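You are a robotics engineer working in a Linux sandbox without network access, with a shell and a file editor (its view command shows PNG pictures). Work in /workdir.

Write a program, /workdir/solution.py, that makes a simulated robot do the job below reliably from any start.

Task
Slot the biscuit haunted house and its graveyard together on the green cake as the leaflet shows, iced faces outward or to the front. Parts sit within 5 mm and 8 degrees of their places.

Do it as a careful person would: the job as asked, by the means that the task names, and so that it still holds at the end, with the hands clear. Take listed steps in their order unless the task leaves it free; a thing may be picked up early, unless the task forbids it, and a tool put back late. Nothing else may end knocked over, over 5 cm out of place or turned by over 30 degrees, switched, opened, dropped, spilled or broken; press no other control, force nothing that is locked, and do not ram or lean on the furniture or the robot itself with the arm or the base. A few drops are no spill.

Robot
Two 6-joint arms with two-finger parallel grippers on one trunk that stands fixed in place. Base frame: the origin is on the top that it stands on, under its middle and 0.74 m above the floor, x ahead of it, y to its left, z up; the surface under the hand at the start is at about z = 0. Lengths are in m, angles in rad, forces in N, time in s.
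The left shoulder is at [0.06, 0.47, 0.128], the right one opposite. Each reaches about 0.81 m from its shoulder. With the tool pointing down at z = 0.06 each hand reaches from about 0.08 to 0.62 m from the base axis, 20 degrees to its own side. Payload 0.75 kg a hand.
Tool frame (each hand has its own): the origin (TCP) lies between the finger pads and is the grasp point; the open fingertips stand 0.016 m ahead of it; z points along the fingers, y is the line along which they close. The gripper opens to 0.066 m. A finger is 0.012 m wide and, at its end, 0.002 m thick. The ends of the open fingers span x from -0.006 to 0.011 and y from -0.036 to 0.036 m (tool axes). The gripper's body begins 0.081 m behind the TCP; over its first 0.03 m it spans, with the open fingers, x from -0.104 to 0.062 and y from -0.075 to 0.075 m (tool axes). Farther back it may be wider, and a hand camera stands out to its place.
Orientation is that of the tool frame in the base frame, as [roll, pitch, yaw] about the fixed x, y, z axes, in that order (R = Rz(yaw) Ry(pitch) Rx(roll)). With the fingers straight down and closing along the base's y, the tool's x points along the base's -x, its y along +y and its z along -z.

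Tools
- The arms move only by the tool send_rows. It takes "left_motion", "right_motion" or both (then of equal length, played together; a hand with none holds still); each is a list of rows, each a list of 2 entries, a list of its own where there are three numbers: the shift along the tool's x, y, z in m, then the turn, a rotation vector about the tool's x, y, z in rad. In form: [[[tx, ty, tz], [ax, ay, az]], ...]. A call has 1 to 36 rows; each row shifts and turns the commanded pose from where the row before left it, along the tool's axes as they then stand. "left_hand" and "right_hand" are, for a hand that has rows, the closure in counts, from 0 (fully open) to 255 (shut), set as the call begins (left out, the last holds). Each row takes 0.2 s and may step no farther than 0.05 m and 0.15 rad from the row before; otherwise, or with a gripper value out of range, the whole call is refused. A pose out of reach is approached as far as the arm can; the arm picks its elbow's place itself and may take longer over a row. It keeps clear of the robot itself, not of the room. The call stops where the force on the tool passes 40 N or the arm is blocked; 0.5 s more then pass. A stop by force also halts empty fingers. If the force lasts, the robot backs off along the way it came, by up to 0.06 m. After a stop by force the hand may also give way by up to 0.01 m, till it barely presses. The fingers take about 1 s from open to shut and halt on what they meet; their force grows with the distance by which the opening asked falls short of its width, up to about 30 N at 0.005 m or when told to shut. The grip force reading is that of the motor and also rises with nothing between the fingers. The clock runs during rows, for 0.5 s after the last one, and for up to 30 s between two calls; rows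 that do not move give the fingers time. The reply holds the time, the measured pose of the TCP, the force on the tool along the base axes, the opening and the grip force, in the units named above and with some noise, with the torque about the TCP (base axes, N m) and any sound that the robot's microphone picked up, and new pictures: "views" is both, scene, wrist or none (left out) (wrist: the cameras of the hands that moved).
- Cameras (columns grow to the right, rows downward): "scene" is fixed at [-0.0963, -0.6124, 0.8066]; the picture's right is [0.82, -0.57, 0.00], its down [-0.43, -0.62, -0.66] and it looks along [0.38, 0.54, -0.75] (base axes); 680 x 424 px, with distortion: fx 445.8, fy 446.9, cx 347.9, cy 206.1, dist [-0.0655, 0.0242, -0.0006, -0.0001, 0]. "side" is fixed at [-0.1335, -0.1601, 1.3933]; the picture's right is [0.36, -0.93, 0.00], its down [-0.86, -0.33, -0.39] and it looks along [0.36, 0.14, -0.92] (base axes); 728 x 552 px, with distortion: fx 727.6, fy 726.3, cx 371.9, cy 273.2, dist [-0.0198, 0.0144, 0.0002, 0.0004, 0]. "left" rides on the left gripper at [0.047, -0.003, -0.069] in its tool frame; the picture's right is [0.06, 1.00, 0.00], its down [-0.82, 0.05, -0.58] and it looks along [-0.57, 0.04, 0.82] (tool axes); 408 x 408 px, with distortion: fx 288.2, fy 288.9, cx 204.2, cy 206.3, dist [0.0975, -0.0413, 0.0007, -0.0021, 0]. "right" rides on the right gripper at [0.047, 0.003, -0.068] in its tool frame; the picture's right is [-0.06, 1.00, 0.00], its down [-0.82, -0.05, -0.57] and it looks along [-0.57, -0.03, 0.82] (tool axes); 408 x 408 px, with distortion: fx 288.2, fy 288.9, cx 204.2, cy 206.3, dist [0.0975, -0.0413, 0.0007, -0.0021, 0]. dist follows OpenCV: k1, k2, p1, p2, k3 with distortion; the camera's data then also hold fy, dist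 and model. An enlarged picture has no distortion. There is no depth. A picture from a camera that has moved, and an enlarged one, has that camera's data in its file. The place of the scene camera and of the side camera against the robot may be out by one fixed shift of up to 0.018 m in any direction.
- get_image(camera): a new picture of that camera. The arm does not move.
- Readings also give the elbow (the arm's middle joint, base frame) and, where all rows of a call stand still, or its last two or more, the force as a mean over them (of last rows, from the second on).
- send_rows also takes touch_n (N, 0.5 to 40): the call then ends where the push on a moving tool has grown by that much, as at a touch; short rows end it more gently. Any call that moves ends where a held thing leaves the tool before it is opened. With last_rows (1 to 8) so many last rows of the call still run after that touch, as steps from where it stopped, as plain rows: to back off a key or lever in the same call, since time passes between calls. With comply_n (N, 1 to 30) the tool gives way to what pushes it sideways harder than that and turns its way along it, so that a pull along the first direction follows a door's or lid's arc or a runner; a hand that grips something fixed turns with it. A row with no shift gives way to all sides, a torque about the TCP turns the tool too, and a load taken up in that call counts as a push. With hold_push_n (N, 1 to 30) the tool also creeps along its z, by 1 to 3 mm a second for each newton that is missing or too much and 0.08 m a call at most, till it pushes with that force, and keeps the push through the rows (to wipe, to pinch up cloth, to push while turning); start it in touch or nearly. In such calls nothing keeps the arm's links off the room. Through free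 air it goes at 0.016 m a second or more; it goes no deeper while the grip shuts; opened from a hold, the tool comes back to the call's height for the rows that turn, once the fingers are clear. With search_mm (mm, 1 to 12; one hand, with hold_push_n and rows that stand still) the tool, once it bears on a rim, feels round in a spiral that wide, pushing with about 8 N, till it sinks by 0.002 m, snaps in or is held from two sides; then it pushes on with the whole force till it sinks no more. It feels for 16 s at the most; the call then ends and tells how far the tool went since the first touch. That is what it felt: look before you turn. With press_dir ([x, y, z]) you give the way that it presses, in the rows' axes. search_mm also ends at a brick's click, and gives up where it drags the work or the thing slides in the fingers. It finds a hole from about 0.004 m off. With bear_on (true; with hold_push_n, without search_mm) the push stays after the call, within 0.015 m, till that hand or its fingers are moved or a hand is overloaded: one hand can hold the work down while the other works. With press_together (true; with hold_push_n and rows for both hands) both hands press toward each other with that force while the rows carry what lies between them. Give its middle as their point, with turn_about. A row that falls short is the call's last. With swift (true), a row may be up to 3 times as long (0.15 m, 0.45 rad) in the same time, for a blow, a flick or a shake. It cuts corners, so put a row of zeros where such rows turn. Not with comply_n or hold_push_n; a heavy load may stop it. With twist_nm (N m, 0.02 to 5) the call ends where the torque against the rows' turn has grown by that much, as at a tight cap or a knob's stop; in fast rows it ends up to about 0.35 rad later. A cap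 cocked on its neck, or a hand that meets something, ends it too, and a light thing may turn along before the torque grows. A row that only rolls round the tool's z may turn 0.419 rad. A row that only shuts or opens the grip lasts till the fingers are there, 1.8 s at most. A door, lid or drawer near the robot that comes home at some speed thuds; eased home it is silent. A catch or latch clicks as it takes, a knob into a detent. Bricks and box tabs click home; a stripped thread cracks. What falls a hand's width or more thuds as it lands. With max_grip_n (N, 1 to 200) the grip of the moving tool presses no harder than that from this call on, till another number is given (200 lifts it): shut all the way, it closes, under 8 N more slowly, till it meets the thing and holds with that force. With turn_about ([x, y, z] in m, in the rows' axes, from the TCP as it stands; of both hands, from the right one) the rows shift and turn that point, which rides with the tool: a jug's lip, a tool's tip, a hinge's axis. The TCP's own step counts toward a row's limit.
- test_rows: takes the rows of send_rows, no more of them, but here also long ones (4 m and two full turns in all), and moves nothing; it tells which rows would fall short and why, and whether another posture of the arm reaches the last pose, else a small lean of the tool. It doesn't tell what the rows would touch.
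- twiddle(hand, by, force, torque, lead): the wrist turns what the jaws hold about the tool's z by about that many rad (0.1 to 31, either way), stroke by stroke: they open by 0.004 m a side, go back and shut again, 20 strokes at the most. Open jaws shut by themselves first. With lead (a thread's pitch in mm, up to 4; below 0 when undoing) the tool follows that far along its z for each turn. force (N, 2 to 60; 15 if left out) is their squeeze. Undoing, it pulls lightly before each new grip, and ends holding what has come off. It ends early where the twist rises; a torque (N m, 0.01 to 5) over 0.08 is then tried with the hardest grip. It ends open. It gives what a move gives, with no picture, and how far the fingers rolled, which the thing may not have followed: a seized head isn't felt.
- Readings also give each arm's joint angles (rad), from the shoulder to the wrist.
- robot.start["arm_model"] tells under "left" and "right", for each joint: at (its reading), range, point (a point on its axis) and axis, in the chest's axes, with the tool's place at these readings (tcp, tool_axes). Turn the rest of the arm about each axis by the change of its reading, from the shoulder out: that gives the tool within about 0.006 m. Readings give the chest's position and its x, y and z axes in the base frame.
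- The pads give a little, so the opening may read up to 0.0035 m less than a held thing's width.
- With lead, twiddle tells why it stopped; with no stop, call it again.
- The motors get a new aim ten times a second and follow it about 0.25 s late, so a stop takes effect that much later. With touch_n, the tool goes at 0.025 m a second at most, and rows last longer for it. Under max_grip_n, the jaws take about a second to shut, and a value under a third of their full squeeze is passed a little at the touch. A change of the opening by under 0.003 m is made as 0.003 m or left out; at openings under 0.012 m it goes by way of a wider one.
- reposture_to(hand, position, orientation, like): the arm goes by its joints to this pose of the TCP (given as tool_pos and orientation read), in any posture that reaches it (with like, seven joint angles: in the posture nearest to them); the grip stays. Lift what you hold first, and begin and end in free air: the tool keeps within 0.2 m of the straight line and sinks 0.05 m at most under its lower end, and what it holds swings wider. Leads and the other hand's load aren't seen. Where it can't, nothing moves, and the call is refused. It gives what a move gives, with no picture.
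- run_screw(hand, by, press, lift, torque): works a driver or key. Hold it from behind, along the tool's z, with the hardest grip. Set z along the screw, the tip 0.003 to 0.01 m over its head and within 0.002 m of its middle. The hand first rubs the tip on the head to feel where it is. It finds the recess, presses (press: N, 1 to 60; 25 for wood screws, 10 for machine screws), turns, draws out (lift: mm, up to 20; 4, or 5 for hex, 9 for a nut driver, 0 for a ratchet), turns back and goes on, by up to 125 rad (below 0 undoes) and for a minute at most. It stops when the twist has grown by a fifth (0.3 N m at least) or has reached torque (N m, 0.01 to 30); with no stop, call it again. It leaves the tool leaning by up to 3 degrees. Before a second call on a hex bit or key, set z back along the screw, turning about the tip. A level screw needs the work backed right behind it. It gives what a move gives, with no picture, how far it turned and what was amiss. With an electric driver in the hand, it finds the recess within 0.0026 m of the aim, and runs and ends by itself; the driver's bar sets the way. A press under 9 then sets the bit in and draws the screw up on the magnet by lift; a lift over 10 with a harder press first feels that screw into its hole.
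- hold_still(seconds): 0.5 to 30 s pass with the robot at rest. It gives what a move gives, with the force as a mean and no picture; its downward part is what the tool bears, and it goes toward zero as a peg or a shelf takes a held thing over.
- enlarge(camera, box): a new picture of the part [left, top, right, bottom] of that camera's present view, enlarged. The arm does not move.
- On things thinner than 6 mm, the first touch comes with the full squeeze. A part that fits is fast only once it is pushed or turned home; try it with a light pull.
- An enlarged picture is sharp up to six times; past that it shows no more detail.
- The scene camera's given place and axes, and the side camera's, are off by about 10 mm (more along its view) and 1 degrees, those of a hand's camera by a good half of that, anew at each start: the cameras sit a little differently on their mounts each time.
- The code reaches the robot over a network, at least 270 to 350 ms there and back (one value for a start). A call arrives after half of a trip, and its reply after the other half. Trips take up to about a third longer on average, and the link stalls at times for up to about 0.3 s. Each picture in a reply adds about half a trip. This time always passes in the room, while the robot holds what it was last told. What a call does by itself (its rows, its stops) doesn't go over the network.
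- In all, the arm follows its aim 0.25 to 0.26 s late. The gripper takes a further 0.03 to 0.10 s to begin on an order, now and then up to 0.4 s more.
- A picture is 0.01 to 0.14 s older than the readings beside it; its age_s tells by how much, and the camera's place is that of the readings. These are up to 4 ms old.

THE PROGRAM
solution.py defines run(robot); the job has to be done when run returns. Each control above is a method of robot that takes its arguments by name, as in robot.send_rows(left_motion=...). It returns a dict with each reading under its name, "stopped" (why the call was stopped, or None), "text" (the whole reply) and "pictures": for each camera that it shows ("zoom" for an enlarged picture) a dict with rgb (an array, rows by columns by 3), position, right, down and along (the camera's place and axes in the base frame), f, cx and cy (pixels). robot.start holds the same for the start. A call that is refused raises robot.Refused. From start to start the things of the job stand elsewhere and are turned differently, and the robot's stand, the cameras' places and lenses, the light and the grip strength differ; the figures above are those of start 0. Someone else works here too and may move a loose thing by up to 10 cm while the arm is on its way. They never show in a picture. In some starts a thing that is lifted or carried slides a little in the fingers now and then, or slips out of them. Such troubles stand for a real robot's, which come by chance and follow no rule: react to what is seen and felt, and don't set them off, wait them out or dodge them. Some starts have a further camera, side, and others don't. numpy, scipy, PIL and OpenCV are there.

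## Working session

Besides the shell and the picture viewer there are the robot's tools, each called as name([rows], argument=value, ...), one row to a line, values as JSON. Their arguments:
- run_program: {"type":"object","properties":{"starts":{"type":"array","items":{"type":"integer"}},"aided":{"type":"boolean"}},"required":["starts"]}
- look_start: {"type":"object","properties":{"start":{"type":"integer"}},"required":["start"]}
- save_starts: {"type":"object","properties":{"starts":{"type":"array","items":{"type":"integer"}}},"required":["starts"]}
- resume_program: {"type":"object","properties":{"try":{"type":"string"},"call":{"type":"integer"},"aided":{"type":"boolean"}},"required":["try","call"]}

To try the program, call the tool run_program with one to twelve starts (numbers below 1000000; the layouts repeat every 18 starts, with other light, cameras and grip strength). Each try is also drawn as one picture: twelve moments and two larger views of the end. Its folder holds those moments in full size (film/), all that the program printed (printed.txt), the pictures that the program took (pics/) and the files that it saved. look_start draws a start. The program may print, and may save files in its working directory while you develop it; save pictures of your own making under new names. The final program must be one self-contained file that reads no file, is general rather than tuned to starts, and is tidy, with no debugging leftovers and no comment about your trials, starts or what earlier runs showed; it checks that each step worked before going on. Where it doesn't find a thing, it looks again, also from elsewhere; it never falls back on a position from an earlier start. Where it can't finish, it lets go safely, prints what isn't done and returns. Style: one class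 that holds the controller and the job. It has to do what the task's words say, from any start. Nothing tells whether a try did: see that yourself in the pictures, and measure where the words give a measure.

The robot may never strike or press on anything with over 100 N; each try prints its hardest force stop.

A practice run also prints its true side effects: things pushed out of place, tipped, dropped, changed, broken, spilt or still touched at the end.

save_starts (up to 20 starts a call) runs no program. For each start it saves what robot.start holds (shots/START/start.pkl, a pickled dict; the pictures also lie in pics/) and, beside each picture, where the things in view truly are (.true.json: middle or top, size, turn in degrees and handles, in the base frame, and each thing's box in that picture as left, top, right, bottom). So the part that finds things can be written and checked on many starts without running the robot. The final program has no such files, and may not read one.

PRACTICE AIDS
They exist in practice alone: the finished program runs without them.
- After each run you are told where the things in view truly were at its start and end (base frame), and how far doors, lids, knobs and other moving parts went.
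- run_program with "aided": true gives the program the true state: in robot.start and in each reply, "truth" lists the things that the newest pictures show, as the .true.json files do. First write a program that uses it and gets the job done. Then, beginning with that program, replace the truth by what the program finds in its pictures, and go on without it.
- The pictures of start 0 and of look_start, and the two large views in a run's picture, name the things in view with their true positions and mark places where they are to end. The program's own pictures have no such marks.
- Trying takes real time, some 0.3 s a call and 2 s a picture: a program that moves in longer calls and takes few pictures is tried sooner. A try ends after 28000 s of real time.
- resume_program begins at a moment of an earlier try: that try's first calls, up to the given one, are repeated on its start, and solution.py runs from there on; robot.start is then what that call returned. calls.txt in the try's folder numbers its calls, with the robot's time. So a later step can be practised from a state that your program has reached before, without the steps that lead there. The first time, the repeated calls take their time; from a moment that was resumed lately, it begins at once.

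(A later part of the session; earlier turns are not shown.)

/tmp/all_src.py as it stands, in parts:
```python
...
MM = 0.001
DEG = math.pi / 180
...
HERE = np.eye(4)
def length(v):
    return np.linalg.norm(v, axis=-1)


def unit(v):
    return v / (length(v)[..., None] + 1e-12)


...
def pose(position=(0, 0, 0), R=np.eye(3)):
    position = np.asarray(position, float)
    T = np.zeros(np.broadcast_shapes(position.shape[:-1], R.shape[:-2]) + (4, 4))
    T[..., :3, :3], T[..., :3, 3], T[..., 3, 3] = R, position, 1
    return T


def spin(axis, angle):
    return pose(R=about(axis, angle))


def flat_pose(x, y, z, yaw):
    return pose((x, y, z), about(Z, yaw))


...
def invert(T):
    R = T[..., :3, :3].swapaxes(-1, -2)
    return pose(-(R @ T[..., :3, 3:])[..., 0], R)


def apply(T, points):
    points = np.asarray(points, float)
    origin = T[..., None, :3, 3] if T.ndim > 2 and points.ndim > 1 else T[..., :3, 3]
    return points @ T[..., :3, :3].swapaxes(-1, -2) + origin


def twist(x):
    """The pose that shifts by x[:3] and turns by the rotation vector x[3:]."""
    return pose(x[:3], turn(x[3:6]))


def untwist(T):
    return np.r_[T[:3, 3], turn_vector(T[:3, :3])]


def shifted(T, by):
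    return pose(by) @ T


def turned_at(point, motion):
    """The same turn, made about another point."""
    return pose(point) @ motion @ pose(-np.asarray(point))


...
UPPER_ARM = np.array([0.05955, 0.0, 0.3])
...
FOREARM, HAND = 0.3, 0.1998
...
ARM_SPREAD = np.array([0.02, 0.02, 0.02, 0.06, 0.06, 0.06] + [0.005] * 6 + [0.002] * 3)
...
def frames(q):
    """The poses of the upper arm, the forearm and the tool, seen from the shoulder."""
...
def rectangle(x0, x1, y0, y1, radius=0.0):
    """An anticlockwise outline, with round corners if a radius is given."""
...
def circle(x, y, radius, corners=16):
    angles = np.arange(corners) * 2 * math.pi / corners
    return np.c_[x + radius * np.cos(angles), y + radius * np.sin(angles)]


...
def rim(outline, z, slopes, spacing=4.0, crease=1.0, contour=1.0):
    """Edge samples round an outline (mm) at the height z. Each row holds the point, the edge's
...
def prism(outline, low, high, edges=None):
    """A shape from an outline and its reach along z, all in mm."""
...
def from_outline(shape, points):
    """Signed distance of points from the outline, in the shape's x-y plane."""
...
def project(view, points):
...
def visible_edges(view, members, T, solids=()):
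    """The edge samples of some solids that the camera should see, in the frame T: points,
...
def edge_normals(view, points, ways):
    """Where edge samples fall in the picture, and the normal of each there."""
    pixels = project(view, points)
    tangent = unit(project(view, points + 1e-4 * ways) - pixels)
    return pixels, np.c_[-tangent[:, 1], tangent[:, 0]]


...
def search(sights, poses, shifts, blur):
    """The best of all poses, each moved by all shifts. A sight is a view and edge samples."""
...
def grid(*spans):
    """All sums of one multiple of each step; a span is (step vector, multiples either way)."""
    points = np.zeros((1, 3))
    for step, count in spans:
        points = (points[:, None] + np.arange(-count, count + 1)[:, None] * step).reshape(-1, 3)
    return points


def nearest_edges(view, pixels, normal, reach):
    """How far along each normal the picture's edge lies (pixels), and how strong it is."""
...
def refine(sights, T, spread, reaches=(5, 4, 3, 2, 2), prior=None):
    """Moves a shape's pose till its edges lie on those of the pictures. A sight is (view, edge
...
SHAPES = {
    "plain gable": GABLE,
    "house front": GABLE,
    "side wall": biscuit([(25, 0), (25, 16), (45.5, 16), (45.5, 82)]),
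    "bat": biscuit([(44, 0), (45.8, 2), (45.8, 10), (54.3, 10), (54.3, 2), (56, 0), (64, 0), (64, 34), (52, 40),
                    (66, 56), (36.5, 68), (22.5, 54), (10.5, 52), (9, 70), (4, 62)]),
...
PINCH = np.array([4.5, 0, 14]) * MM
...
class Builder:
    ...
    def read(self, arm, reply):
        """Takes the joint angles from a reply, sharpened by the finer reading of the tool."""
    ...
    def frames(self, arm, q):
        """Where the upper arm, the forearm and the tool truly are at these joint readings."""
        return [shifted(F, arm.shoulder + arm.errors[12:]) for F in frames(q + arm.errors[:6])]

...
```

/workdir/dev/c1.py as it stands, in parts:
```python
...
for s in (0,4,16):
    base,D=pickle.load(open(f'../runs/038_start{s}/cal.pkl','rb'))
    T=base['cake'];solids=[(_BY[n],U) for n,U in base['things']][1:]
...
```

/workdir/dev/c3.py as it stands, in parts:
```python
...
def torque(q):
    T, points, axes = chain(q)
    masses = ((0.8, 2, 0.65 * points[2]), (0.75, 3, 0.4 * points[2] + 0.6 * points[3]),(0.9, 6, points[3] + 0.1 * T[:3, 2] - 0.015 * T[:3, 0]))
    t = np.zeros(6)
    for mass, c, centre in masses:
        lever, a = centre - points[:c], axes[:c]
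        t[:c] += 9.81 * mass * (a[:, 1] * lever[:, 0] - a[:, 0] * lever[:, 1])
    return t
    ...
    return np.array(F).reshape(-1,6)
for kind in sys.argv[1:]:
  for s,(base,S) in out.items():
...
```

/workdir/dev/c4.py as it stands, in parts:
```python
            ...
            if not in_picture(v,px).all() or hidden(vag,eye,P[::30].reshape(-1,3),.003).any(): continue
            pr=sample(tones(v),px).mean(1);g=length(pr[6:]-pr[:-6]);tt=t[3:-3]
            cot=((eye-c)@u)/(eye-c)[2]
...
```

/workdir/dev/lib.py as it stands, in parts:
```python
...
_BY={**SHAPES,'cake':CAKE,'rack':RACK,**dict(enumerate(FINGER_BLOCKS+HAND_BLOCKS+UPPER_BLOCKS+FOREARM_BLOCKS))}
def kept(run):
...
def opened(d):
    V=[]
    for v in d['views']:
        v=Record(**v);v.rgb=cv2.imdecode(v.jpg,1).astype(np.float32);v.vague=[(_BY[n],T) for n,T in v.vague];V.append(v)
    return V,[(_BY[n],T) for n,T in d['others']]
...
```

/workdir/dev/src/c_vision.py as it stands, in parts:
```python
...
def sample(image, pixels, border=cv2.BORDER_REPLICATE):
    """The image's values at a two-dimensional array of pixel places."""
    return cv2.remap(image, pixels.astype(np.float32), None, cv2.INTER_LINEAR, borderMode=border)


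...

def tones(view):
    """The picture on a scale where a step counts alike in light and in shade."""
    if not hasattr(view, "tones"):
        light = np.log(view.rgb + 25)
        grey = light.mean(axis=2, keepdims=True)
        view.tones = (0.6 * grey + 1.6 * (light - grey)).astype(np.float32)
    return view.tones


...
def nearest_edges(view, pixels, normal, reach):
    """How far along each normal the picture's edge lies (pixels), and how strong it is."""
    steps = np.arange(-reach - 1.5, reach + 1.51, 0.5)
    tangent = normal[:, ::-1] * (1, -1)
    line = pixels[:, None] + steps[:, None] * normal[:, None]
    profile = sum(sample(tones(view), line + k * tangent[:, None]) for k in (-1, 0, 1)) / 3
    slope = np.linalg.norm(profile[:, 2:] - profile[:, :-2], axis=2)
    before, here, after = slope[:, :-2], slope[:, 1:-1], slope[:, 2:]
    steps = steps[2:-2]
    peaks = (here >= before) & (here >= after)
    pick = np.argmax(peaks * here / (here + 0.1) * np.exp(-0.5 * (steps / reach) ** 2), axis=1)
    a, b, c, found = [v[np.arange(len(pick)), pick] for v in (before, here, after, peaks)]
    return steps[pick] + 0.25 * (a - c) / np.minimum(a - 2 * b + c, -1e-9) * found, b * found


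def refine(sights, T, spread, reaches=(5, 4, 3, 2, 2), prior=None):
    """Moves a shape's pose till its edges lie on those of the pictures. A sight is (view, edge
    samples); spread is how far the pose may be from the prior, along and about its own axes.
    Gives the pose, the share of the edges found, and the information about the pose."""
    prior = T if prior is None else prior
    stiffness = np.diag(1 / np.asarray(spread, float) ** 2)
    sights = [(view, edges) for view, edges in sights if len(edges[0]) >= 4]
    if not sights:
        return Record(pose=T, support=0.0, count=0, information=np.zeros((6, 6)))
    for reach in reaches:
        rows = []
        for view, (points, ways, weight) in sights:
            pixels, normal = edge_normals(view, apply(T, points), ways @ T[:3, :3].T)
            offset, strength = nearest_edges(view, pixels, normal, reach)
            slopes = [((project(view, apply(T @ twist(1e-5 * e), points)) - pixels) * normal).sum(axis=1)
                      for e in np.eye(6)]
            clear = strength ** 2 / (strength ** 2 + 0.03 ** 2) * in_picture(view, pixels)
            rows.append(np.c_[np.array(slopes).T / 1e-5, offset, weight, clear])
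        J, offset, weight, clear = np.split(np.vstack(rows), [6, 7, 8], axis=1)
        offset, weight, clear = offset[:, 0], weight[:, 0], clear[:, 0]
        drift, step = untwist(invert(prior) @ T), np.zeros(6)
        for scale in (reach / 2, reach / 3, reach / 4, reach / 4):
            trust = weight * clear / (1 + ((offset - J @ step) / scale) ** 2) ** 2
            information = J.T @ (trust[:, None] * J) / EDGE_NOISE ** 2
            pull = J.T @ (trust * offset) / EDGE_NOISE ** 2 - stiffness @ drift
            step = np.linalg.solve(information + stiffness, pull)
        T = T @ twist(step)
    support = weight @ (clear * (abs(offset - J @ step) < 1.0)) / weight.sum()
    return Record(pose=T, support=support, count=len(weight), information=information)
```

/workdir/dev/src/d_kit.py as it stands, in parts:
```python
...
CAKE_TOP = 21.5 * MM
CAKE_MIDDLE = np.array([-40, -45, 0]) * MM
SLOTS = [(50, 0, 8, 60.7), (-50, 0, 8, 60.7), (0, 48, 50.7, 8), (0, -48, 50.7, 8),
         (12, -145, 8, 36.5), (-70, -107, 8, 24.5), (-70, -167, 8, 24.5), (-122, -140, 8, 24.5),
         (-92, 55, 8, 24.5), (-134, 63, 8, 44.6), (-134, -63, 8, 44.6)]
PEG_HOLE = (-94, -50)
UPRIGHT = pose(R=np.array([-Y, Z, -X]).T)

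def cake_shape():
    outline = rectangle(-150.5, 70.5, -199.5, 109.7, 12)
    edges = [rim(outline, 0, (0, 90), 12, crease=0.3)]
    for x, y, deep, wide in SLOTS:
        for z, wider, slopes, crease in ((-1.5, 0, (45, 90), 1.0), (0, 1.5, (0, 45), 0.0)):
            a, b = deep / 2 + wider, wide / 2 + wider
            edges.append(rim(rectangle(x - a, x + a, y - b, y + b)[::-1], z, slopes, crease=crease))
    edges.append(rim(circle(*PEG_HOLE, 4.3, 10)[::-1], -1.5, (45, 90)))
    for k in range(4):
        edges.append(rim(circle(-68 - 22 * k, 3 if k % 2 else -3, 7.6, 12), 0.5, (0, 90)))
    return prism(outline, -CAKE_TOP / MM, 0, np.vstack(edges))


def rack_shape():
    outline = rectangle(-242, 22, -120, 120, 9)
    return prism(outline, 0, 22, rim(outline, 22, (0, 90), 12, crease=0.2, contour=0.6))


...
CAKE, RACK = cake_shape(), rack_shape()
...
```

View /tmp/a.png

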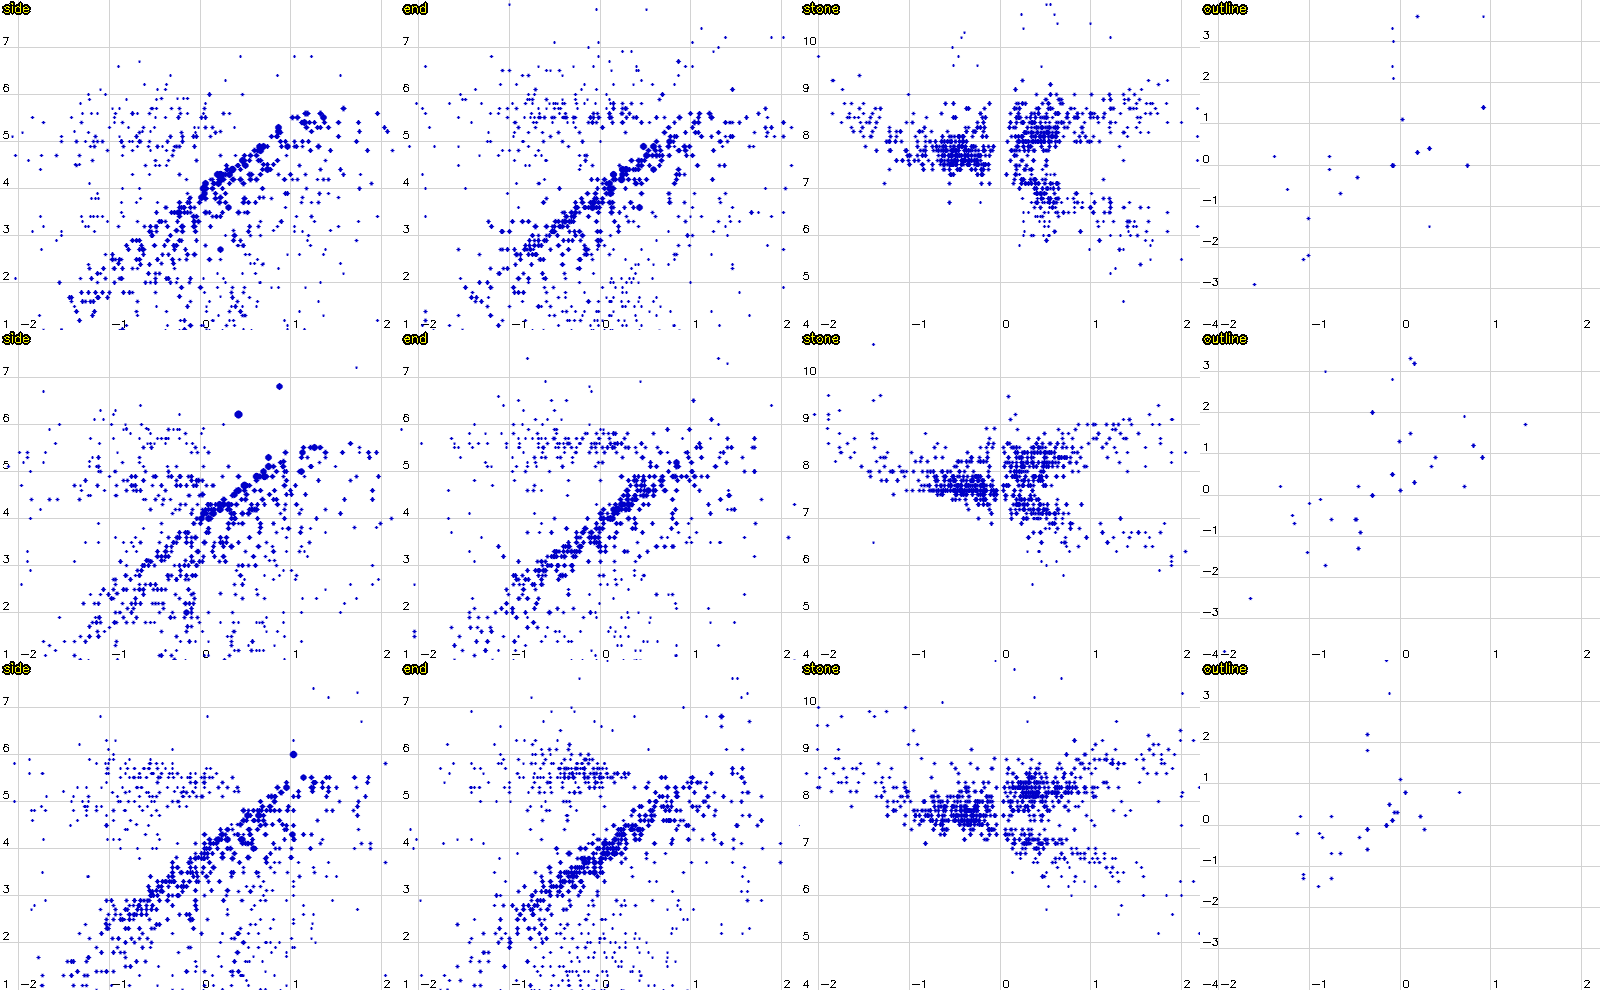

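```bash
cd /workdir/dev; python - <<'E'
s=open('src/c_vision.py').read()
a=s.index('    profile = sum(sample(tones(view)');b=s.index('def refine')
s=s[:a]+'''    profile = sum(sample(view.rgb, line + k * tangent[:, None]) for k in (-1, 0, 1)) / 3
    change = profile[:, 2:] - profile[:, :-2]
    level = profile[:, 1:-1] + 25
    slope, contrast = length(stressed(change)), length(stressed(change / level))[:, 1:-1]
    before, here, after = slope[:, :-2], slope[:, 1:-1], slope[:, 2:]
    steps = steps[2:-2]
    peaks = (here >= before) & (here >= after)
    pick = np.argmax(peaks * contrast / (contrast + 0.1) * np.exp(-0.5 * (steps / reach) ** 2), axis=1)
    a, b, c, strength, found = [v[np.arange(len(pick)), pick] for v in (before, here, after, contrast, peaks)]
    return steps[pick] + 0.25 * (a - c) / np.minimum(a - 2 * b + c, -1e-9) * found, strength * found


'''+s[b:]
s=s.replace('''def tones(view):
    """The picture on a scale where a step counts alike in light and in shade."""
    if not hasattr(view, "tones"):
        light = np.log(view.rgb + 25)
        grey = light.mean(axis=2, keepdims=True)
        view.tones = (0.6 * grey + 1.6 * (light - grey)).astype(np.float32)
    return view.tones
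''','''def stressed(rgb):
    """Colours, with their hue counting for more than their brightness."""
    return 1.6 * rgb - rgb.mean(axis=-1, keepdims=True)


def tones(view):
    """The picture on a scale where a step counts alike in light and in shade."""
    if not hasattr(view, "tones"):
        view.tones = stressed(np.log(view.rgb + 25)).astype(np.float32)
    return view.tones
''')
open('src/c_vision.py','w').write(s)
s=open('src/d_kit.py').read()
s=s.replace('''        edges.append(rim(circle(-68 - 22 * k, 3 if k % 2 else -3, 7.6, 12), 0.5, (0, 90)))
''','''        for radius, z, slopes in ((7.7, 0.7, (0, 90)), (8.1, 0, (180, 90))):
            edges.append(rim(circle(-68 - 22 * k, 3 if k % 2 else -3, radius, 12), z, slopes, crease=0))
''')
open('src/d_kit.py','w').write(s)
E
sed -i 's/pr=sample(tones(v),px).mean(1);g=length(pr\[6:\]-pr\[:-6\])/pr=stressed(sample(v.rgb,px)).mean(1)\/110;g=length(pr[6:]-pr[:-6])/' c4.py; python c1.py; python c3.py n; python c4.py
```

```text
0 69 rms [0.72 0.6  1.06] mean [-0.41  0.04  1.3 ] max 3.9 [0.12 0.62 0.79 1.08 1.23 1.4  1.6  1.92 2.21 2.49 3.02 3.62]
4 70 rms [1.01 0.85 0.79] mean [ 0.09 -0.36  0.81] max 3.1 [0.43 0.87 1.03 1.32 1.47 1.63 1.71 1.83 2.05 2.12 2.31 2.66]
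16 72 rms [0.61 0.64 1.06] mean [-0.07 -0.4   1.21] max 3.3 [0.11 0.56 0.73 0.87 0.98 1.09 1.51 2.1  2.35 2.48 2.75 2.96]
n 0 left 41 chi 1.34 err [0.52 0.65 0.76] rot [5.45 4.22 2.96] []
n 0 right 42 chi 0.97 err [0.44 0.46 0.42] rot [3.55 4.07 1.91] []
n 4 left 41 chi 1.5 err [0.68 0.76 0.46] rot [6.13 4.4  3.74] []
n 4 right 43 chi 1.41 err [0.5  0.6  0.58] rot [4.72 5.54 2.83] []
n 16 left 43 chi 1.42 err [0.74 0.38 0.71] rot [4.66 4.62 2.59] []
n 16 right 43 chi 0.95 err [0.28 0.37 0.3 ] rot [4.04 3.03 2.02] []
```

View /tmp/a.png

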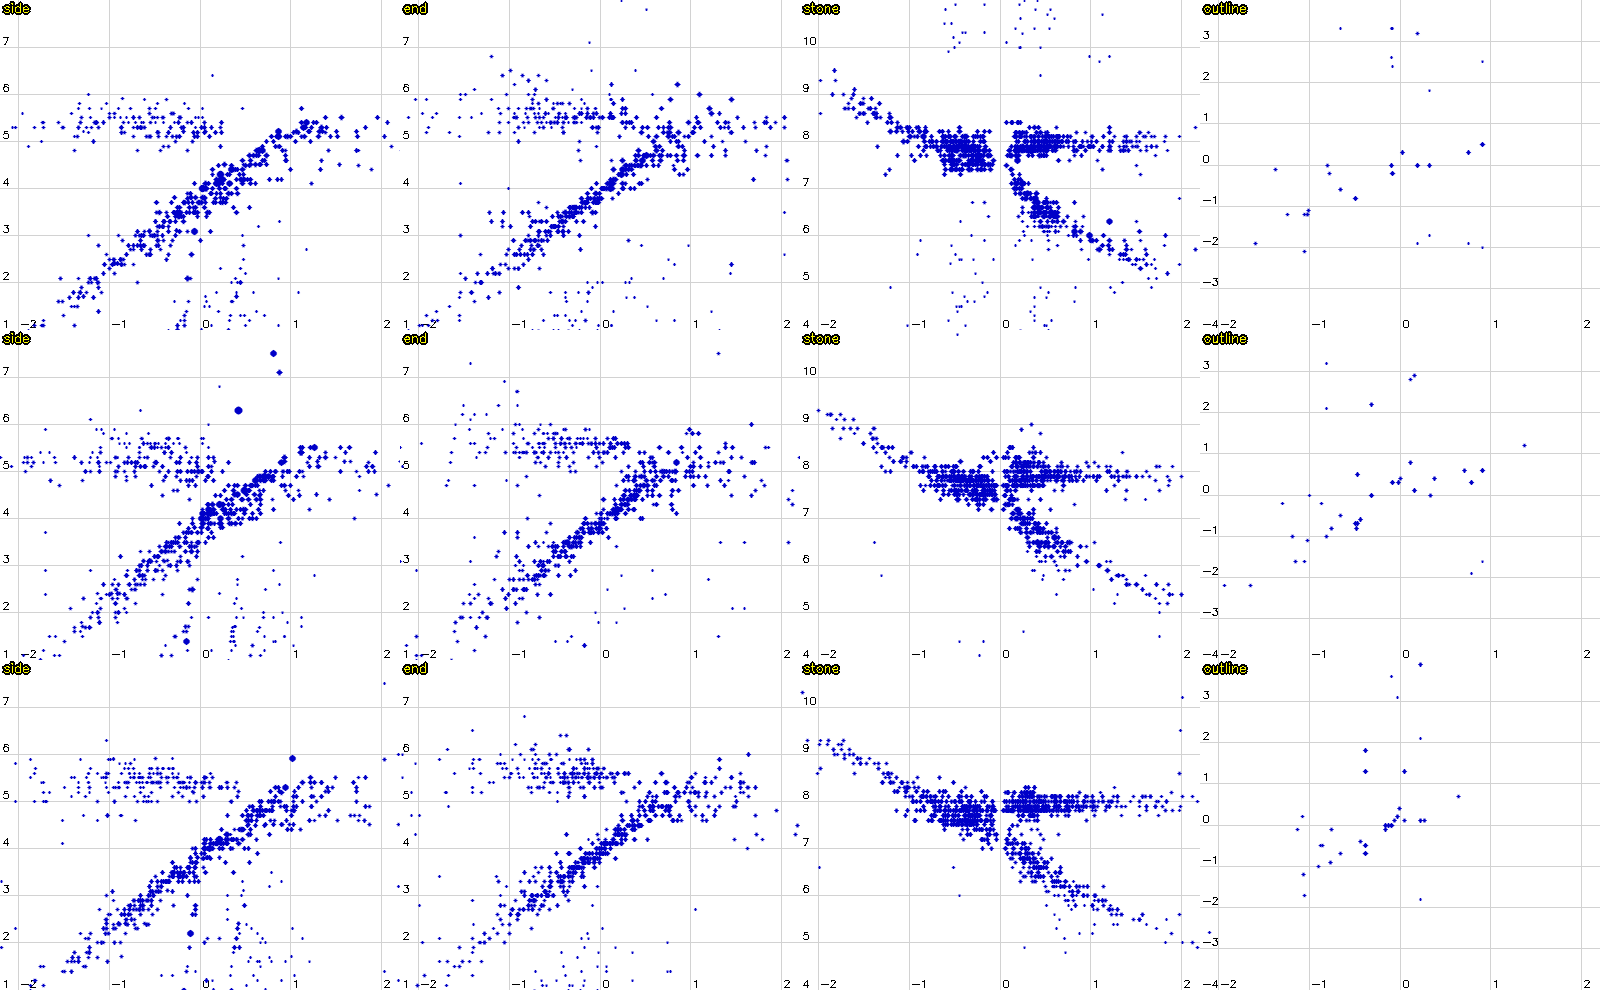

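```bash
cd /workdir/dev; python - <<'E'
s=open('src/d_kit.py').read()
a=s.index('def cake_shape');b=s.index('def rack_shape')
s=s[:a]+'''def cake_shape():
    """The cake. Its outline, slots and hole are chamfered; a path of low stones lies on it."""
    edges = []
    for z, back, slopes, crease in ((-1.5, 0, (45, 90), 1.0), (0, 1.5, (0, 45), 0.0)):
        edges.append(rim(rectangle(back - 150, 70 - back, back - 200, 110 - back, 12 - back), z, slopes, 12, 0.3 * crease))
        edges.append(rim(circle(*PEG_HOLE, 4.4 + back, 10)[::-1], z, slopes, crease=crease))
        for x, y, deep, wide in SLOTS:
            a, b = deep / 2 + back, wide / 2 + back
            edges.append(rim(rectangle(x - a, x + a, y - b, y + b)[::-1], z, slopes, crease=crease))
    for k in range(4):
        for radius, z, slopes in ((7.3, 1, (0, 50)), (8.2, 0, (180, 50))):
            edges.append(rim(circle(-68 - 22 * k, 3 if k % 2 else -3, radius, 12), z, slopes, crease=0))
    return prism(rectangle(-150, 70, -200, 110, 12), -CAKE_TOP / MM, 0, np.vstack(edges))


'''+s[b:]
s=s.replace('(50, 0, 8, 60.7), (-50, 0, 8, 60.7), (0, 48, 50.7, 8), (0, -48, 50.7, 8)','(50, 0, 8, 60.7), (-50, 0, 8, 60.7), (0, 48, 50.7, 8), (0, -48, 50.7, 8)')
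open('src/d_kit.py','w').write(s)
E
python c1.py; python c3.py n
cat > c5.py <<'E'
from lib import *
from lib import _BY
# mean edge offset (mm, along the picture normal, outward) per feature
out=pickle.load(open('c1.pkl','rb'));A={}
for s in (0,4,16):
    base,D=pickle.load(open(f'../runs/038_start{s}/cal.pkl','rb'));T=base['cake'];S=out[s][1]
    solids=[(_BY[n],invert(T)@U) for n,U in base['things']][1:]
    for d in D:
        m=[x for x in S if np.allclose(x[1],d['joints'])]
        if not m: continue
        v=Record(**d);v.rgb=cv2.imdecode(d['png'],1).astype(np.float32);v.vague=[(_BY[n],invert(T)@U) for n,U in d['vague']];v.pose=m[0][2]
        P,W,w=visible_edges(v,[(CAKE,HERE)],HERE,solids);px,n=edge_normals(v,P,W);o,st=nearest_edges(v,px,n,2)
        N=np.c_[W[:,1],-W[:,0],0*w];k=((project(v,P+N*1e-4)-px)*n).sum(1)*10
        C=np.array([(x,y) for x,y,a,b in SLOTS]+[PEG_HOLE]+[(-68-22*k,0) for k in range(4)])*MM
        for p,nn,oo,ss,kk in zip(P,N,o,st,k):
            if ss<.04 or abs(kk)<.8 or abs(nn[:2]).max()<.9: continue
            dd=length(C-p[:2]);i=dd.argmin()
            if from_outline(CAKE,p)>-.003: i=99
            elif i>11 and dd[i]>.012: i=1
            ax=abs(nn[:2]).argmax();A.setdefault((i,ax,int(np.sign(nn[ax]))),[]).append(oo/kk*np.sign(nn[ax]))
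for i in sorted({k[0] for k in A}): print(i,(SLOTS+[0]*100)[i],*[f"{'xy'[ax]}{sg:+d} {np.median(A[i,ax,sg]):5.2f} ({len(A[i,ax,sg])})" for ax in(0,1) for sg in(1,-1) if (i,ax,sg) in A])
E
python c5.py
```

```text
0 69 rms [0.71 0.59 1.05] mean [-0.38  0.07  1.51] max 3.9 [0.36 0.76 0.96 1.01 1.2  1.49 1.78 2.22 2.42 2.74 3.05 3.64]
4 70 rms [0.99 0.86 0.73] mean [ 0.09 -0.4   1.04] max 3.1 [0.56 0.95 1.2  1.48 1.56 1.7  1.83 1.98 2.08 2.19 2.39 2.66]
16 72 rms [0.61 0.64 0.98] mean [-0.11 -0.49  1.42] max 3.5 [0.11 0.65 0.88 1.1  1.2  1.36 1.79 2.29 2.44 2.6  2.75 3.03]
n 0 left 41 chi 1.27 err [0.5  0.66 0.85] rot [4.32 3.44 2.23] []
n 0 right 42 chi 0.79 err [0.39 0.44 0.41] rot [3.04 2.67 1.03] []
n 4 left 41 chi 1.48 err [0.68 0.76 0.51] rot [6.08 3.67 2.75] []
n 4 right 43 chi 1.16 err [0.48 0.6  0.53] rot [4.12 4.33 1.71] []
n 16 left 43 chi 1.29 err [0.76 0.39 0.68] rot [3.7  3.12 2.41] []
n 16 right 43 chi 0.87 err [0.29 0.38 0.41] rot [3.34 2.91 1.2 ] []
0 (50, 0, 8, 60.7) x+1  0.17 (1034) x-1 -0.35 (948) y+1 -0.06 (233) y-1  0.03 (152)
1 (-50, 0, 8, 60.7) x+1  0.24 (2364) x-1 -0.23 (2358) y+1  0.08 (376) y-1  0.03 (233)
2 (0, 48, 50.7, 8) x+1  0.03 (234) x-1 -0.08 (152) y+1  0.27 (1120) y-1 -0.06 (1149)
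3 (0, -48, 50.7, 8) x+1  0.05 (343) x-1 -0.13 (209) y+1  0.18 (2183) y-1 -0.24 (2187)
4 (12, -145, 8, 36.5) x+1  0.23 (582) x-1 -0.28 (566) y+1 -0.06 (104) y-1 -0.01 (191)
5 (-70, -107, 8, 24.5) x+1  0.25 (788) x-1 -0.22 (775) y+1 -0.04 (219) y-1 -0.03 (284)
6 (-70, -167, 8, 24.5) x+1  0.27 (386) x-1 -0.20 (423) y+1 -0.10 (73) y-1 -0.03 (130)
7 (-122, -140, 8, 24.5) x+1  0.25 (369) x-1 -0.24 (396) y+1 -0.05 (95) y-1 -0.02 (138)
8 (-92, 55, 8, 24.5) x+1  0.27 (465) x-1 -0.17 (509) y+1  0.04 (147) y-1  0.16 (105)
9 (-134, 63, 8, 44.6) x+1  0.18 (438) x-1 -0.15 (520) y+1  0.08 (91) y-1  0.21 (41)
10 (-134, -63, 8, 44.6) x+1  0.21 (877) x-1 -0.18 (958) y+1 -0.01 (157) y-1 -0.02 (183)
11 0 x+1 -0.13 (296) x-1  0.13 (322) y+1 -0.13 (154) y-1  0.12 (149)
12 0 x+1 -0.00 (323) x-1  0.03 (293) y+1 -0.06 (273) y-1  0.01 (324)
13 0 x+1  0.00 (276) x-1  0.01 (260) y+1 -0.03 (231) y-1 -0.01 (263)
14 0 x+1  0.01 (248) x-1  0.02 (210) y+1 -0.06 (204) y-1 -0.03 (237)
15 0 x+1  0.01 (178) x-1  0.08 (139) y+1 -0.09 (141) y-1  0.00 (172)
99 0 x+1  0.19 (877) x-1 -0.34 (1184) y+1 -0.13 (402) y-1  0.25 (392)
```

```bash
cd /workdir/dev; python - <<'E'
s=open('src/d_kit.py').read()
a=s.index('SLOTS = ');b=s.index('PEG_HOLE = ')
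s=s[:a]+'''SLOTS = [(50, 0, 7.6, 60.6), (-50, 0, 7.6, 60.6), (0, 48, 50.6, 7.6), (0, -48, 50.6, 7.6),
         (12, -145, 7.6, 36.6), (-70, -107, 7.6, 24.6), (-70, -167, 7.6, 24.6), (-122, -140, 7.6, 24.6),
         (-92, 55, 7.6, 24.6), (-134, 63, 7.6, 44.6), (-134, -63, 7.6, 44.6)]
'''+s[b:].replace('4.4 + back','4.5 + back')
open('src/d_kit.py','w').write(s)
E
python c1.py >/dev/null; cat > c6.py <<'E'
from lib import *
from scipy.optimize import least_squares
from c3 import torque,out
EX={'tiltx':.005,'tilty':.005,'up_z':.002,'up_x':.002,'side':.002,'fore':.002,'fore_x':.002,'w_off':.002,'sk2':.005,'sk3':.005,'sk4':.005,'sk5':.005,'sk6':.005,
    'g2':.004,'g3':.004,'g4':.02,'g5':.02,'g6':.05,'b2':.005,'b3':.005,'b4':.005,'b5':.005,'b6':.005,'s1':.01,'s2':.01,'s3':.01,'s4':.01,'s5':.01,'s6':.01,'d1':.002,'d2':.002,'d3':.002,'d4':.002,'d5':.002,'d6':.002}
def tool(Q,t,dr,e):
    g=lambda k:e.get(k,0.)
    q=Q+t*[0,*[g(f'g{i}') for i in range(2,7)]]+np.tanh(t/np.array([1,.1,.1,.05,.05,.02]))*[0,*[g(f'b{i}') for i in range(2,7)]]+Q*[g(f's{i}') for i in range(1,7)]+dr*[g(f'd{i}') for i in range(1,7)]
    return (spin(X,g('tiltx'))@spin(Y,g('tilty'))@spin(Z,q[:,0])@spin(X,g('sk2'))@spin(Y,q[:,1])@pose(UPPER_ARM+(g('up_x'),g('side'),g('up_z')))@spin(X,g('sk3'))@spin(Y,q[:,2])@pose((g('fore_x'),0,FOREARM+g('fore')))@spin(X,g('sk4'))
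        @spin(Z,q[:,3])@pose((g('w_off'),0,0))@spin(X,g('sk5'))@spin(Y,q[:,4])@spin(X,g('sk6'))@spin(Z,q[:,5])@pose(HAND*Z))
def fit(s,keys):
    base,S=out[s];A=[]
    for k,name in enumerate(('left','right')):
        D=[d for d in S if d[0]==name];Q=np.array([d[1] for d in D])
        A.append((Q,np.array([torque(q) for q in Q]),np.sign(np.diff(Q,axis=0,prepend=Q[:1])),invert(np.array([d[2] for d in D])),np.array([np.linalg.cholesky(d[3]).T for d in D])))
    n=15+len(keys)
    def miss(x,k):
        Q,t,dr,Ci,L=A[k];y=x[4+k*n:4+k*n+n];e=y[:15]*ARM_SPREAD
        cake=base['cake']@flat_pose(*(x[:4]*(.05,.05,.002,.1)))
        M=Ci@invert(cake)@shifted(tool(Q+e[:6],t,dr,{a:b*EX[a] for a,b in zip(keys,y[15:])}),base['shoulder'][k]+e[12:])@base['mount'][k]@twist(e[6:12])
        return np.c_[M[:,:3,3],(M[:,2,1]-M[:,1,2])/2,(M[:,0,2]-M[:,2,0])/2,(M[:,1,0]-M[:,0,1])/2]
    x0=np.r_[np.zeros(4),*[np.r_[base['errors'][k]/ARM_SPREAD,np.zeros(len(keys))] for k in(0,1)]]
    r=least_squares(lambda x:np.r_[*[(A[k][4]@miss(x,k)[...,None]).ravel() for k in(0,1)],x],x0,loss='soft_l1',f_scale=2)
    P=[(lambda m:m[:,:3]+np.cross(m[:,3:],[0,-.05,.2]))(miss(r.x,k)).std(0)*1e3 for k in(0,1)]
    return r.cost,P,[[r.x[4+k*n+15+i]*EX[a]*1e3 for i,a in enumerate(keys)] for k in(0,1)],r.x
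if __name__=='__main__':
    have=sys.argv[1].split(',') if len(sys.argv)>1 else []
    B=[fit(s,have) for s in out]
    for b in B: print(round(b[0]),b[1],np.array(b[2]).round(1).tolist(),b[3][:4]*(50,50,2,100))
    R=[]
    for a in EX:
        if a in have: continue
        F=[fit(s,have+[a]) for s in out];R.append((sum(b[0]-f[0] for b,f in zip(B,F)),a,np.array([[f[2][k][-1] for f in F] for k in(0,1)]).round(1).tolist()))
    for r in sorted(R)[::-1][:8]: print(round(r[0]),*r[1:])
E
sed -i 's/^for kind in sys.argv\[1:\]:/for kind in (sys.argv[1:] if __name__=="__main__" else []):/' c3.py; time python c6.py
```

```text
182 [array([0.5 , 0.65, 0.82]), array([0.39, 0.45, 0.39])] [[], []] [-1.35 -0.25 -0.07  4.52]
303 [array([0.71, 0.75, 0.48]), array([0.48, 0.62, 0.46])] [[], []] [-5.51 -0.69 -0.52 -2.05]
202 [array([0.75, 0.38, 0.63]), array([0.29, 0.37, 0.34])] [[], []] [-3.58 -0.51  0.73 -6.32]
106 tilty [[-3.2, 5.9, -0.5], [-0.2, 1.8, 3.8]]
43 sk4 [[-1.1, 2.7, 0.5], [0.1, -0.1, -0.7]]
38 sk2 [[2.0, -3.1, -0.0], [-0.8, -0.6, 1.2]]
28 tiltx [[3.4, -4.0, -1.4], [-0.1, -0.1, 3.4]]
27 g4 [[-0.1, 4.2, -2.4], [0.1, 1.4, 0.4]]
26 side [[-0.8, 1.1, 0.0], [0.1, -0.2, -0.3]]
22 sk5 [[0.1, 0.9, 2.8], [-0.8, 0.1, -0.2]]
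21 s4 [[-0.0, -2.4, 1.1], [-0.1, -0.8, -0.2]]
real	0m27.777s
user	0m54.739s
sys	0m0.044s
```

```bash
cd /workdir/dev; cat > c7.py <<'E'
from c6 import *
for s in (0,16):
    base,S=out[s];x=fit(s,[])[3];k=0;e=x[4:19]*ARM_SPREAD;cake=base['cake']@flat_pose(*(x[:4]*(.05,.05,.002,.1)));R=[]
    print(s,e*1e3,x[19:]*ARM_SPREAD*1e3)
    for i,d in enumerate(S):
        if d[0]!='left':continue
        C=shifted(frames(d[1]+e[:6])[2],base['shoulder'][k]+e[12:])@base['mount'][k]@twist(e[6:12]);m=untwist(invert(cake@d[2])@C)
        P=m[:3]+np.cross(m[3:],[0,-.05,.2]);R.append((np.sqrt(m@d[3]@m/6),i,d[1],C[:3,:3]@P*1e3,(d[4]-d[1])*1e3 if d[4] is not None else ''))
    for r in sorted(R,key=lambda r:-r[0])[:8]: print(round(r[0],1),*r[1:])
E
python c7.py
```

```text
0 [-13.79   5.58  -6.43  36.67  25.74 -15.03  -0.37   3.63  -4.22  -4.28  -0.56  -0.51  -0.18  -1.08  -0.87] [-4.39  0.33  1.14 -3.59 35.58  9.21  1.48  1.16 -0.72  0.77 -4.34 -2.92  0.18  1.08  0.95]
2.8 0 [-1.15  0.22  1.34  0.46  1.41  1.22] [ 2.67 -0.41 -2.67] 
2.6 2 [-0.91  0.61  0.64 -0.49  1.58 -2.12] [-0.91 -1.03 -2.55] 
2.4 4 [-1.25  0.19  1.4   0.18  0.91 -2.84] [ 1.35 -1.24 -1.79] 
2.1 6 [-0.85  0.12  1.5  -0.65  1.24 -1.17] [ 0.3  -0.4  -2.09] 
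1.8 1 [-0.86 -0.2   2.04 -0.61  0.35 -2.63] [ 2.72 -0.96 -0.21] 
1.8 3 [-1.08 -0.22  2.09  0.72  0.39  1.86] [ 2.46  0.16 -1.42] 
1.8 5 [-1.42  0.74  0.64  0.87  1.93  1.35] [-0.03  0.53 -1.73] 
1.3 24 [-1.41  0.26  1.99  1.06  0.7  -1.97] [-0.26 -0.51  0.19] [  0.51 -12.53  -2.14   1.25   0.94   1.75]
16 [ 20.9    0.3   -6.77 -38.1   52.12  -0.42   6.53  -0.08   5.84   1.34   4.16   2.45   0.39   0.7   -1.01] [ 20.39   0.31   0.41 -28.16 -13.29  15.03  -0.52   0.58   0.58  -4.32   9.62   5.81  -0.39  -0.7    0.27]
4.4 2 [-0.72 -0.76  2.48  0.05  0.35  2.74] [ 3.46  2.08 -1.79] 
2.3 5 [-1.27  0.62  0.75  0.82  1.88  2.13] [ 0.18 -0.36 -2.24] 
2.2 1 [-0.42 -0.59  2.33 -0.9   0.69 -2.11] [ 1.96  0.3  -1.26] 
2.1 3 [-1.13 -0.34  1.95  0.25  0.79 -2.9 ] [-0.4  -0.98 -2.26] 
1.8 6 [-0.66 -0.01  1.61 -0.53  1.34 -1.48] [ 0.12 -0.39 -1.61] 
1.8 0 [-1.03 -0.04  1.65  0.36  1.66  0.61] [ 1.12  0.18 -1.24] 
1.6 4 [-1.06  0.44  0.92  0.08  1.56 -2.58] [0.56 0.32 0.41] 
1.3 40 [-1.6   0.2   2.15  1.05  1.07 -2.02] [-0.49  0.1  -0.4 ] [  0.35 -11.2   -1.15   2.62   2.59   0.69]
```

```bash
cd /workdir/dev; cat > c7.py <<'E'
from c6 import *
for s in out:
    base,S=out[s];x=fit(s,[])[3];e=x[19:]*ARM_SPREAD;cake=base['cake']@flat_pose(*(x[:4]*(.05,.05,.002,.1)))
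    P=[]
    for d in S[7:14]:
        C=shifted(frames(d[1]+e[:6])[2],base['shoulder'][1]+e[12:])@base['mount'][1]@twist(e[6:12]);m=untwist(invert(cake@d[2])@C);P.append(C[:3,:3]@(m[:3]+np.cross(m[3:],[0,-.05,.2]))*1e3)
    print('right first',np.mean(P,0),np.std(P,0))
    out[s]=(base,S[14:]);b=fit(s,[]);print(round(b[0]),b[1],b[3][:4]*(50,50,2,100))
B=[fit(s,[]) for s in out];R=[]
for a in EX:
    F=[fit(s,[a]) for s in out];R.append((sum(b[0]-f[0] for b,f in zip(B,F)),a,np.array([[f[2][k][-1] for f in F] for k in(0,1)]).round(1).tolist()))
for r in sorted(R)[::-1][:5]: print(round(r[0]),*r[1:])
E
python c7.py
```

```text
right first [ 1.02  0.03 -0.35] [0.85 0.61 0.59]
79 [array([0.21, 0.17, 0.25]), array([0.17, 0.16, 0.21])] [-1.35 -0.2   0.02  4.47]
right first [ 1.49  0.39 -0.13] [0.99 0.51 0.88]
176 [array([0.29, 0.3 , 0.26]), array([0.16, 0.25, 0.24])] [-5.82 -0.46 -0.31 -1.82]
right first [ 0.89 -0.19 -0.42] [0.24 0.38 0.33]
94 [array([0.15, 0.18, 0.25]), array([0.2 , 0.19, 0.29])] [-3.78 -0.46  0.97 -6.62]
118 tilty [[-3.3, 6.3, 0.5], [0.0, 2.2, 4.2]]
41 sk4 [[-1.5, 2.5, 0.2], [0.4, -0.3, -0.9]]
36 tiltx [[3.8, -4.1, -3.1], [0.3, 0.1, 3.6]]
35 sk2 [[2.0, -3.1, 0.2], [-0.7, -0.1, 1.5]]
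30 side [[-0.8, 1.2, 0.1], [0.3, -0.2, -0.5]]
```

```bash
cd /workdir/dev; cat > c8.py <<'E'
from lib import *
for s in (0,3,4,7,11,16):
  for d in kept(f'037_start{s}'):
    if d['tag']!='fit' or len(d['views'])!=1 or d['name']!='roof': continue
    V,others=opened(d);v=V[0];sh=SHAPES['roof'];T=d['prior']
    if abs(unit(v.pose[:3,3]-apply(T,sh.centre))@T[:3,2])<.4: continue
    F=v.vague[-10][1];F2=v.vague[-9][1];tool=v.vague[-11][1];pin=apply(invert(T),apply(tool,PINCH))
    t0=time.time();e=visible_edges(v,[(sh,T)],T,others)
    A=np.arange(-75,76,2.5)*DEG
    U=search([(v,e)],[T@turned_at(pin,spin(Z,a)) for a in A],grid((T[:3,0]*2*MM,6),(T[:3,1]*2*MM,6)),2.5)
    for r in ((9,7,5,4,3),(3,2,2)):
        f=refine([(v,visible_edges(v,[(sh,U)],U,others+[(sh,U)]))],U,[.004]*3+[.06]*3,r);U=f.pose
    def lev(U):
        l=apply(U,sh.centre)-apply(tool,PINCH);t=np.cross(l,-Z);return (tool[:3,:3].T@t*1e3).round()
    print(s,d['call'],round(f.support,2),'turn',round(untwist(invert(T)@U)[5]/DEG),'pin',(pin*1e3).round(),(apply(invert(U),apply(tool,PINCH))*1e3).round(),'lever',lev(T),lev(U),round(time.time()-t0,1))
E
python c8.py; grep -h "closed roof" ../runs/037*/log.txt | tr '\n' ';'
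```

```text
0 365 0.93 turn -1 pin [-3. 68. -0.] [-4. 68.  4.] lever [ -0. -20.   0.] [ -2. -21.  -4.] 0.2
0 375 0.66 turn -2 pin [-4. 68.  4.] [-8. 66. -1.] lever [ -1. -21.  -4.] [  1. -21.   2.] 0.2
0 383 0.9 turn -3 pin [-2. 66. -2.] [-3. 67. -5.] lever [ -1. -19.   2.] [ -0. -20.   5.] 0.2
0 417 0.47 turn -1 pin [63. 62.  0.] [72. 69.  4.] lever [-39. -49. -12.] [-45. -56. -14.] 0.1
0 459 0.9 turn 0 pin [ 1. 72. -0.] [-0. 71.  3.] lever [  0. -21.   0.] [  2. -21.   3.] 0.1
0 481 0.96 turn -58 pin [-65.  56.   0.] [-65.  61.   2.] lever [ 40. -49. -13.] [ 30. -18.  27.] 0.2
3 270 0.89 turn -32 pin [10. 81. -0.] [18. 84.  1.] lever [-0. 30.  0.] [ 0. 12. -1.] 0.1
3 275 0.82 turn -31 pin [10. 81. -0.] [17. 84.  0.] lever [-0. 29.  0.] [ 0. 11. -1.] 0.1
3 282 0.9 turn -44 pin [10. 81. -0.] [17. 93. -2.] lever [-0. 31.  0.] [-1. 12.  2.] 0.1
4 208 0.93 turn -1 pin [-0. 65.  0.] [-1. 66.  0.] lever [-12.   0.  -2.] [-11.   1.  -3.] 0.2
4 246 0.91 turn 1 pin [-7. 80. -0.] [-9. 77. -3.] lever [-0. 31. -0.] [ 1. 27. -3.] 0.2
4 255 0.92 turn 0 pin [-10.  77.  -3.] [-10.  77.  -4.] lever [ 2. 23. -4.] [ 2. 24. -4.] 0.1
4 265 0.95 turn 0 pin [-10.  77.  -5.] [-11.  77.  -4.] lever [ 2. 24. -5.] [ 2. 23. -4.] 0.1
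7 308 0.9 turn 0 pin [ 8. 73. -0.] [ 9. 72.  2.] lever [  0. -21.   0.] [ -1. -19.  -2.] 0.2
11 285 0.91 turn -30 pin [-5. 76.  0.] [ 3. 79. -2.] lever [  0. -30.  -0.] [  1. -21.   2.] 0.1
11 290 0.98 turn -39 pin [-5. 76.  0.] [ 1. 82. -6.] lever [  0. -29.  -0.] [  2. -25.   6.] 0.1
11 295 0.98 turn -43 pin [-5. 76.  0.] [-0. 81.  2.] lever [ -0. -29.  -0.] [ -1. -17.  -2.] 0.2
16 269 0.91 turn -2 pin [ 2. 80. -0.] [ 6. 76.  3.] lever [-0. 30.  0.] [ 1. 24. -3.] 0.1
16 276 0.56 turn 0 pin [ 6. 76.  3.] [ 1. 76.  2.] lever [ 1. 25. -3.] [ 1. 27. -2.] 0.2
16 300 0.3 turn 10 pin [63. 59. -0.] [74. 46.  1.] lever [40. 49. -8.] [47. 56. -7.] 0.1
16 338 0.9 turn -1 pin [-8. 76. -0.] [-9. 72. -3.] lever [-0. 24. -0.] [ 1. 20. -3.] 0.1
16 345 0.64 turn -1 pin [-10.  72.  -4.] [-8. 73. -7.] lever [ 1. 21. -4.] [ 2. 22. -5.] 0.2
16 362 0.91 turn 5 pin [-9. 72. -6.] [-10.  74.  -5.] lever [ 4. 17. -4.] [ 4. 15. -5.] 0.1
359 closed roof 10.5 6.2 2.9;396 closed roof 10.5 5.9 1.2;409 closed roof 10.5 5.9 1.8;450 closed roof 10.5 5.9 3.3;472 closed roof 10.5 5.9 2.8;278 closed roof 10.7 6.1 2.3;262 closed roof 10.5 6.1 3.2;293 closed roof 10.5 5.8 2.0;331 closed roof 10.5 6.1 2.6;262 closed roof 10.8 6.3 1.9;199 closed roof 10.4 5.9 3.5;238 closed roof 10.8 6.3 1.4;241 closed roof 10.4 5.9 3.6;302 closed roof 10.4 5.9 3.7;323 closed roof 10.4 5.2 0.1;327 closed roof 10.7 5.2 0.1;331 closed roof 10.4 4.8 0.1;335 closed roof 10.7 5.6 0.1;339 closed roof 10.7 5.6 0.2;343 closed roof 10.4 4.8 0.1;347 closed roof 10.7 5.6 0.0;351 closed roof 10.4 5.9 0.1;357 closed roof 10.4 5.2 0.0;361 closed roof 10.4 4.8 0.0;365 closed roof 10.7 5.6 0.1;371 closed roof 10.7 5.6 0.1;375 closed roof 10.7 5.6 0.0;379 closed roof 10.4 7.0 0.1;385 closed roof 10.4 5.6 0.0;395 closed roof 10.4 6.7 0.1;399 closed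 roof 10.7 5.6 0.1;
```

```bash
cd /workdir/dev; cat > c9.py <<'E'
# outline check: mean outward offset per side of each shape, from face-on fits
from lib import *
A={}
for run in glob.glob(f'/workdir/runs/{sys.argv[1]}*'):
  for d in kept(os.path.basename(run)):
    if d['tag']!='fit' or d['name']=='pumpkin': continue
    V,others=opened(d);sh=SHAPES[d['name']];T=d['result']
    V=[v for v in V if abs(unit(v.pose[:3,3]-apply(T,sh.centre))@T[:3,2])>.4 and v.focal[0]>330]
    if not V: continue
    for r in ((4,3,2),(2,2)):
        f=refine([(v,visible_edges(v,[(sh,T)],T,others+[(sh,T)])) for v in V],T,[.002]*3+[.03]*3,r);T=f.pose
    if f.support<.7: continue
    for v in V:
        P,W,w=visible_edges(v,[(sh,T)],T,others+[(sh,T)]);Q=apply(T,P);px,n=edge_normals(v,Q,W@T[:3,:3].T);o,st=nearest_edges(v,px,n,3)
        N=np.c_[W[:,1],-W[:,0],0*w];k=((project(v,Q+N@T[:3,:3].T*1e-4)-px)*n).sum(1)*10
        O=sh.outline;M=(O+np.roll(O,-1,0))/2;Dd=np.roll(O,-1,0)-O
        for p,ww,oo,ss,kk,wt in zip(P,W,o,st,k,w):
            if ss<.04 or abs(kk)<.7 or wt<.5: continue
            i=np.argmin(abs(np.cross(np.c_[unit(Dd),0*M[:,0]],np.c_[p[:2]-M,0*M[:,0]])[:,2])+np.maximum(length(p[:2]-M)-length(Dd)/2,0))
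            a,b=O[i],O[(i+1)%len(O)]
            if a[0]+b[0]<-1e-6: a,b=b*(-1,1),a*(-1,1)
            A.setdefault(d['name'].replace('house front','plain gable'),{}).setdefault((*(abs(a)*1e3).round(1).tolist(),*(abs(b)*1e3).round(1).tolist()),[]).append(oo/kk)
for n,D in A.items():
    if len(sys.argv)>2 and n not in sys.argv[2:]: continue
    print(n,'; '.join(f'{k[0]:g},{k[1]:g}>{k[2]:g},{k[3]:g}: {np.median(v):.2f}' for k,v in sorted(D.items(),key=lambda kv:kv[0][1]) if len(v)>8))
E
python c9.py 037
```

```text
plain gable 30,0>30,16: -0.10; 30,0>30,0: 0.07; 30,16>55,16: -0.01; 55,16>55,64: -0.06; 55,64>59.5,66.2: 0.13; 59.5,66.2>76.5,80.3: 0.04; 61.8,77.3>5.4,144.5: 0.02; 76.5,80.3>73,84.3: -0.03; 68.6,83.4>61.8,77.3: 0.08; 73,84.3>68.6,83.4: 0.04; 4,129.5>4,129.5: -0.01; 4,142.5>4,129.5: -0.17; 5.4,144.5>4,142.5: -0.62
side wall 25,0>25,16: -0.02; 25,0>25,0: 0.04; 45.5,16>45.5,82: 0.01; 25,16>45.5,16: -0.09; 45.5,82>45.5,82: -0.01
bat 44,0>45.8,2: 0.11; 56,0>64,0: -0.06; 64,0>64,34: 0.04; 44,0>44,0: -0.02; 45.8,2>45.8,10: 0.32; 54.3,2>56,0: -0.24; 45.8,10>54.3,10: -0.07; 54.3,10>54.3,2: -0.66; 64,34>52,40: -0.22; 52,40>66,56: -0.13; 10.5,52>9,70: 0.06; 22.5,54>10.5,52: -0.20; 66,56>36.5,68: -0.03; 4,62>4,62: -0.07; 36.5,68>22.5,54: 0.11; 9,70>4,62: -0.11
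roof 57.2,0>68,0: -0.01; 68,0>68,93: -0.00; 43,0>45.3,3: 0.08; 43,0>43,0: -0.01; 54.7,3>57.2,0: -0.27; 45.3,3>45.3,8: 0.05; 45.3,8>54.7,8: 0.00; 54.7,8>54.7,3: -0.49; 68,93>68,93: -0.00
```

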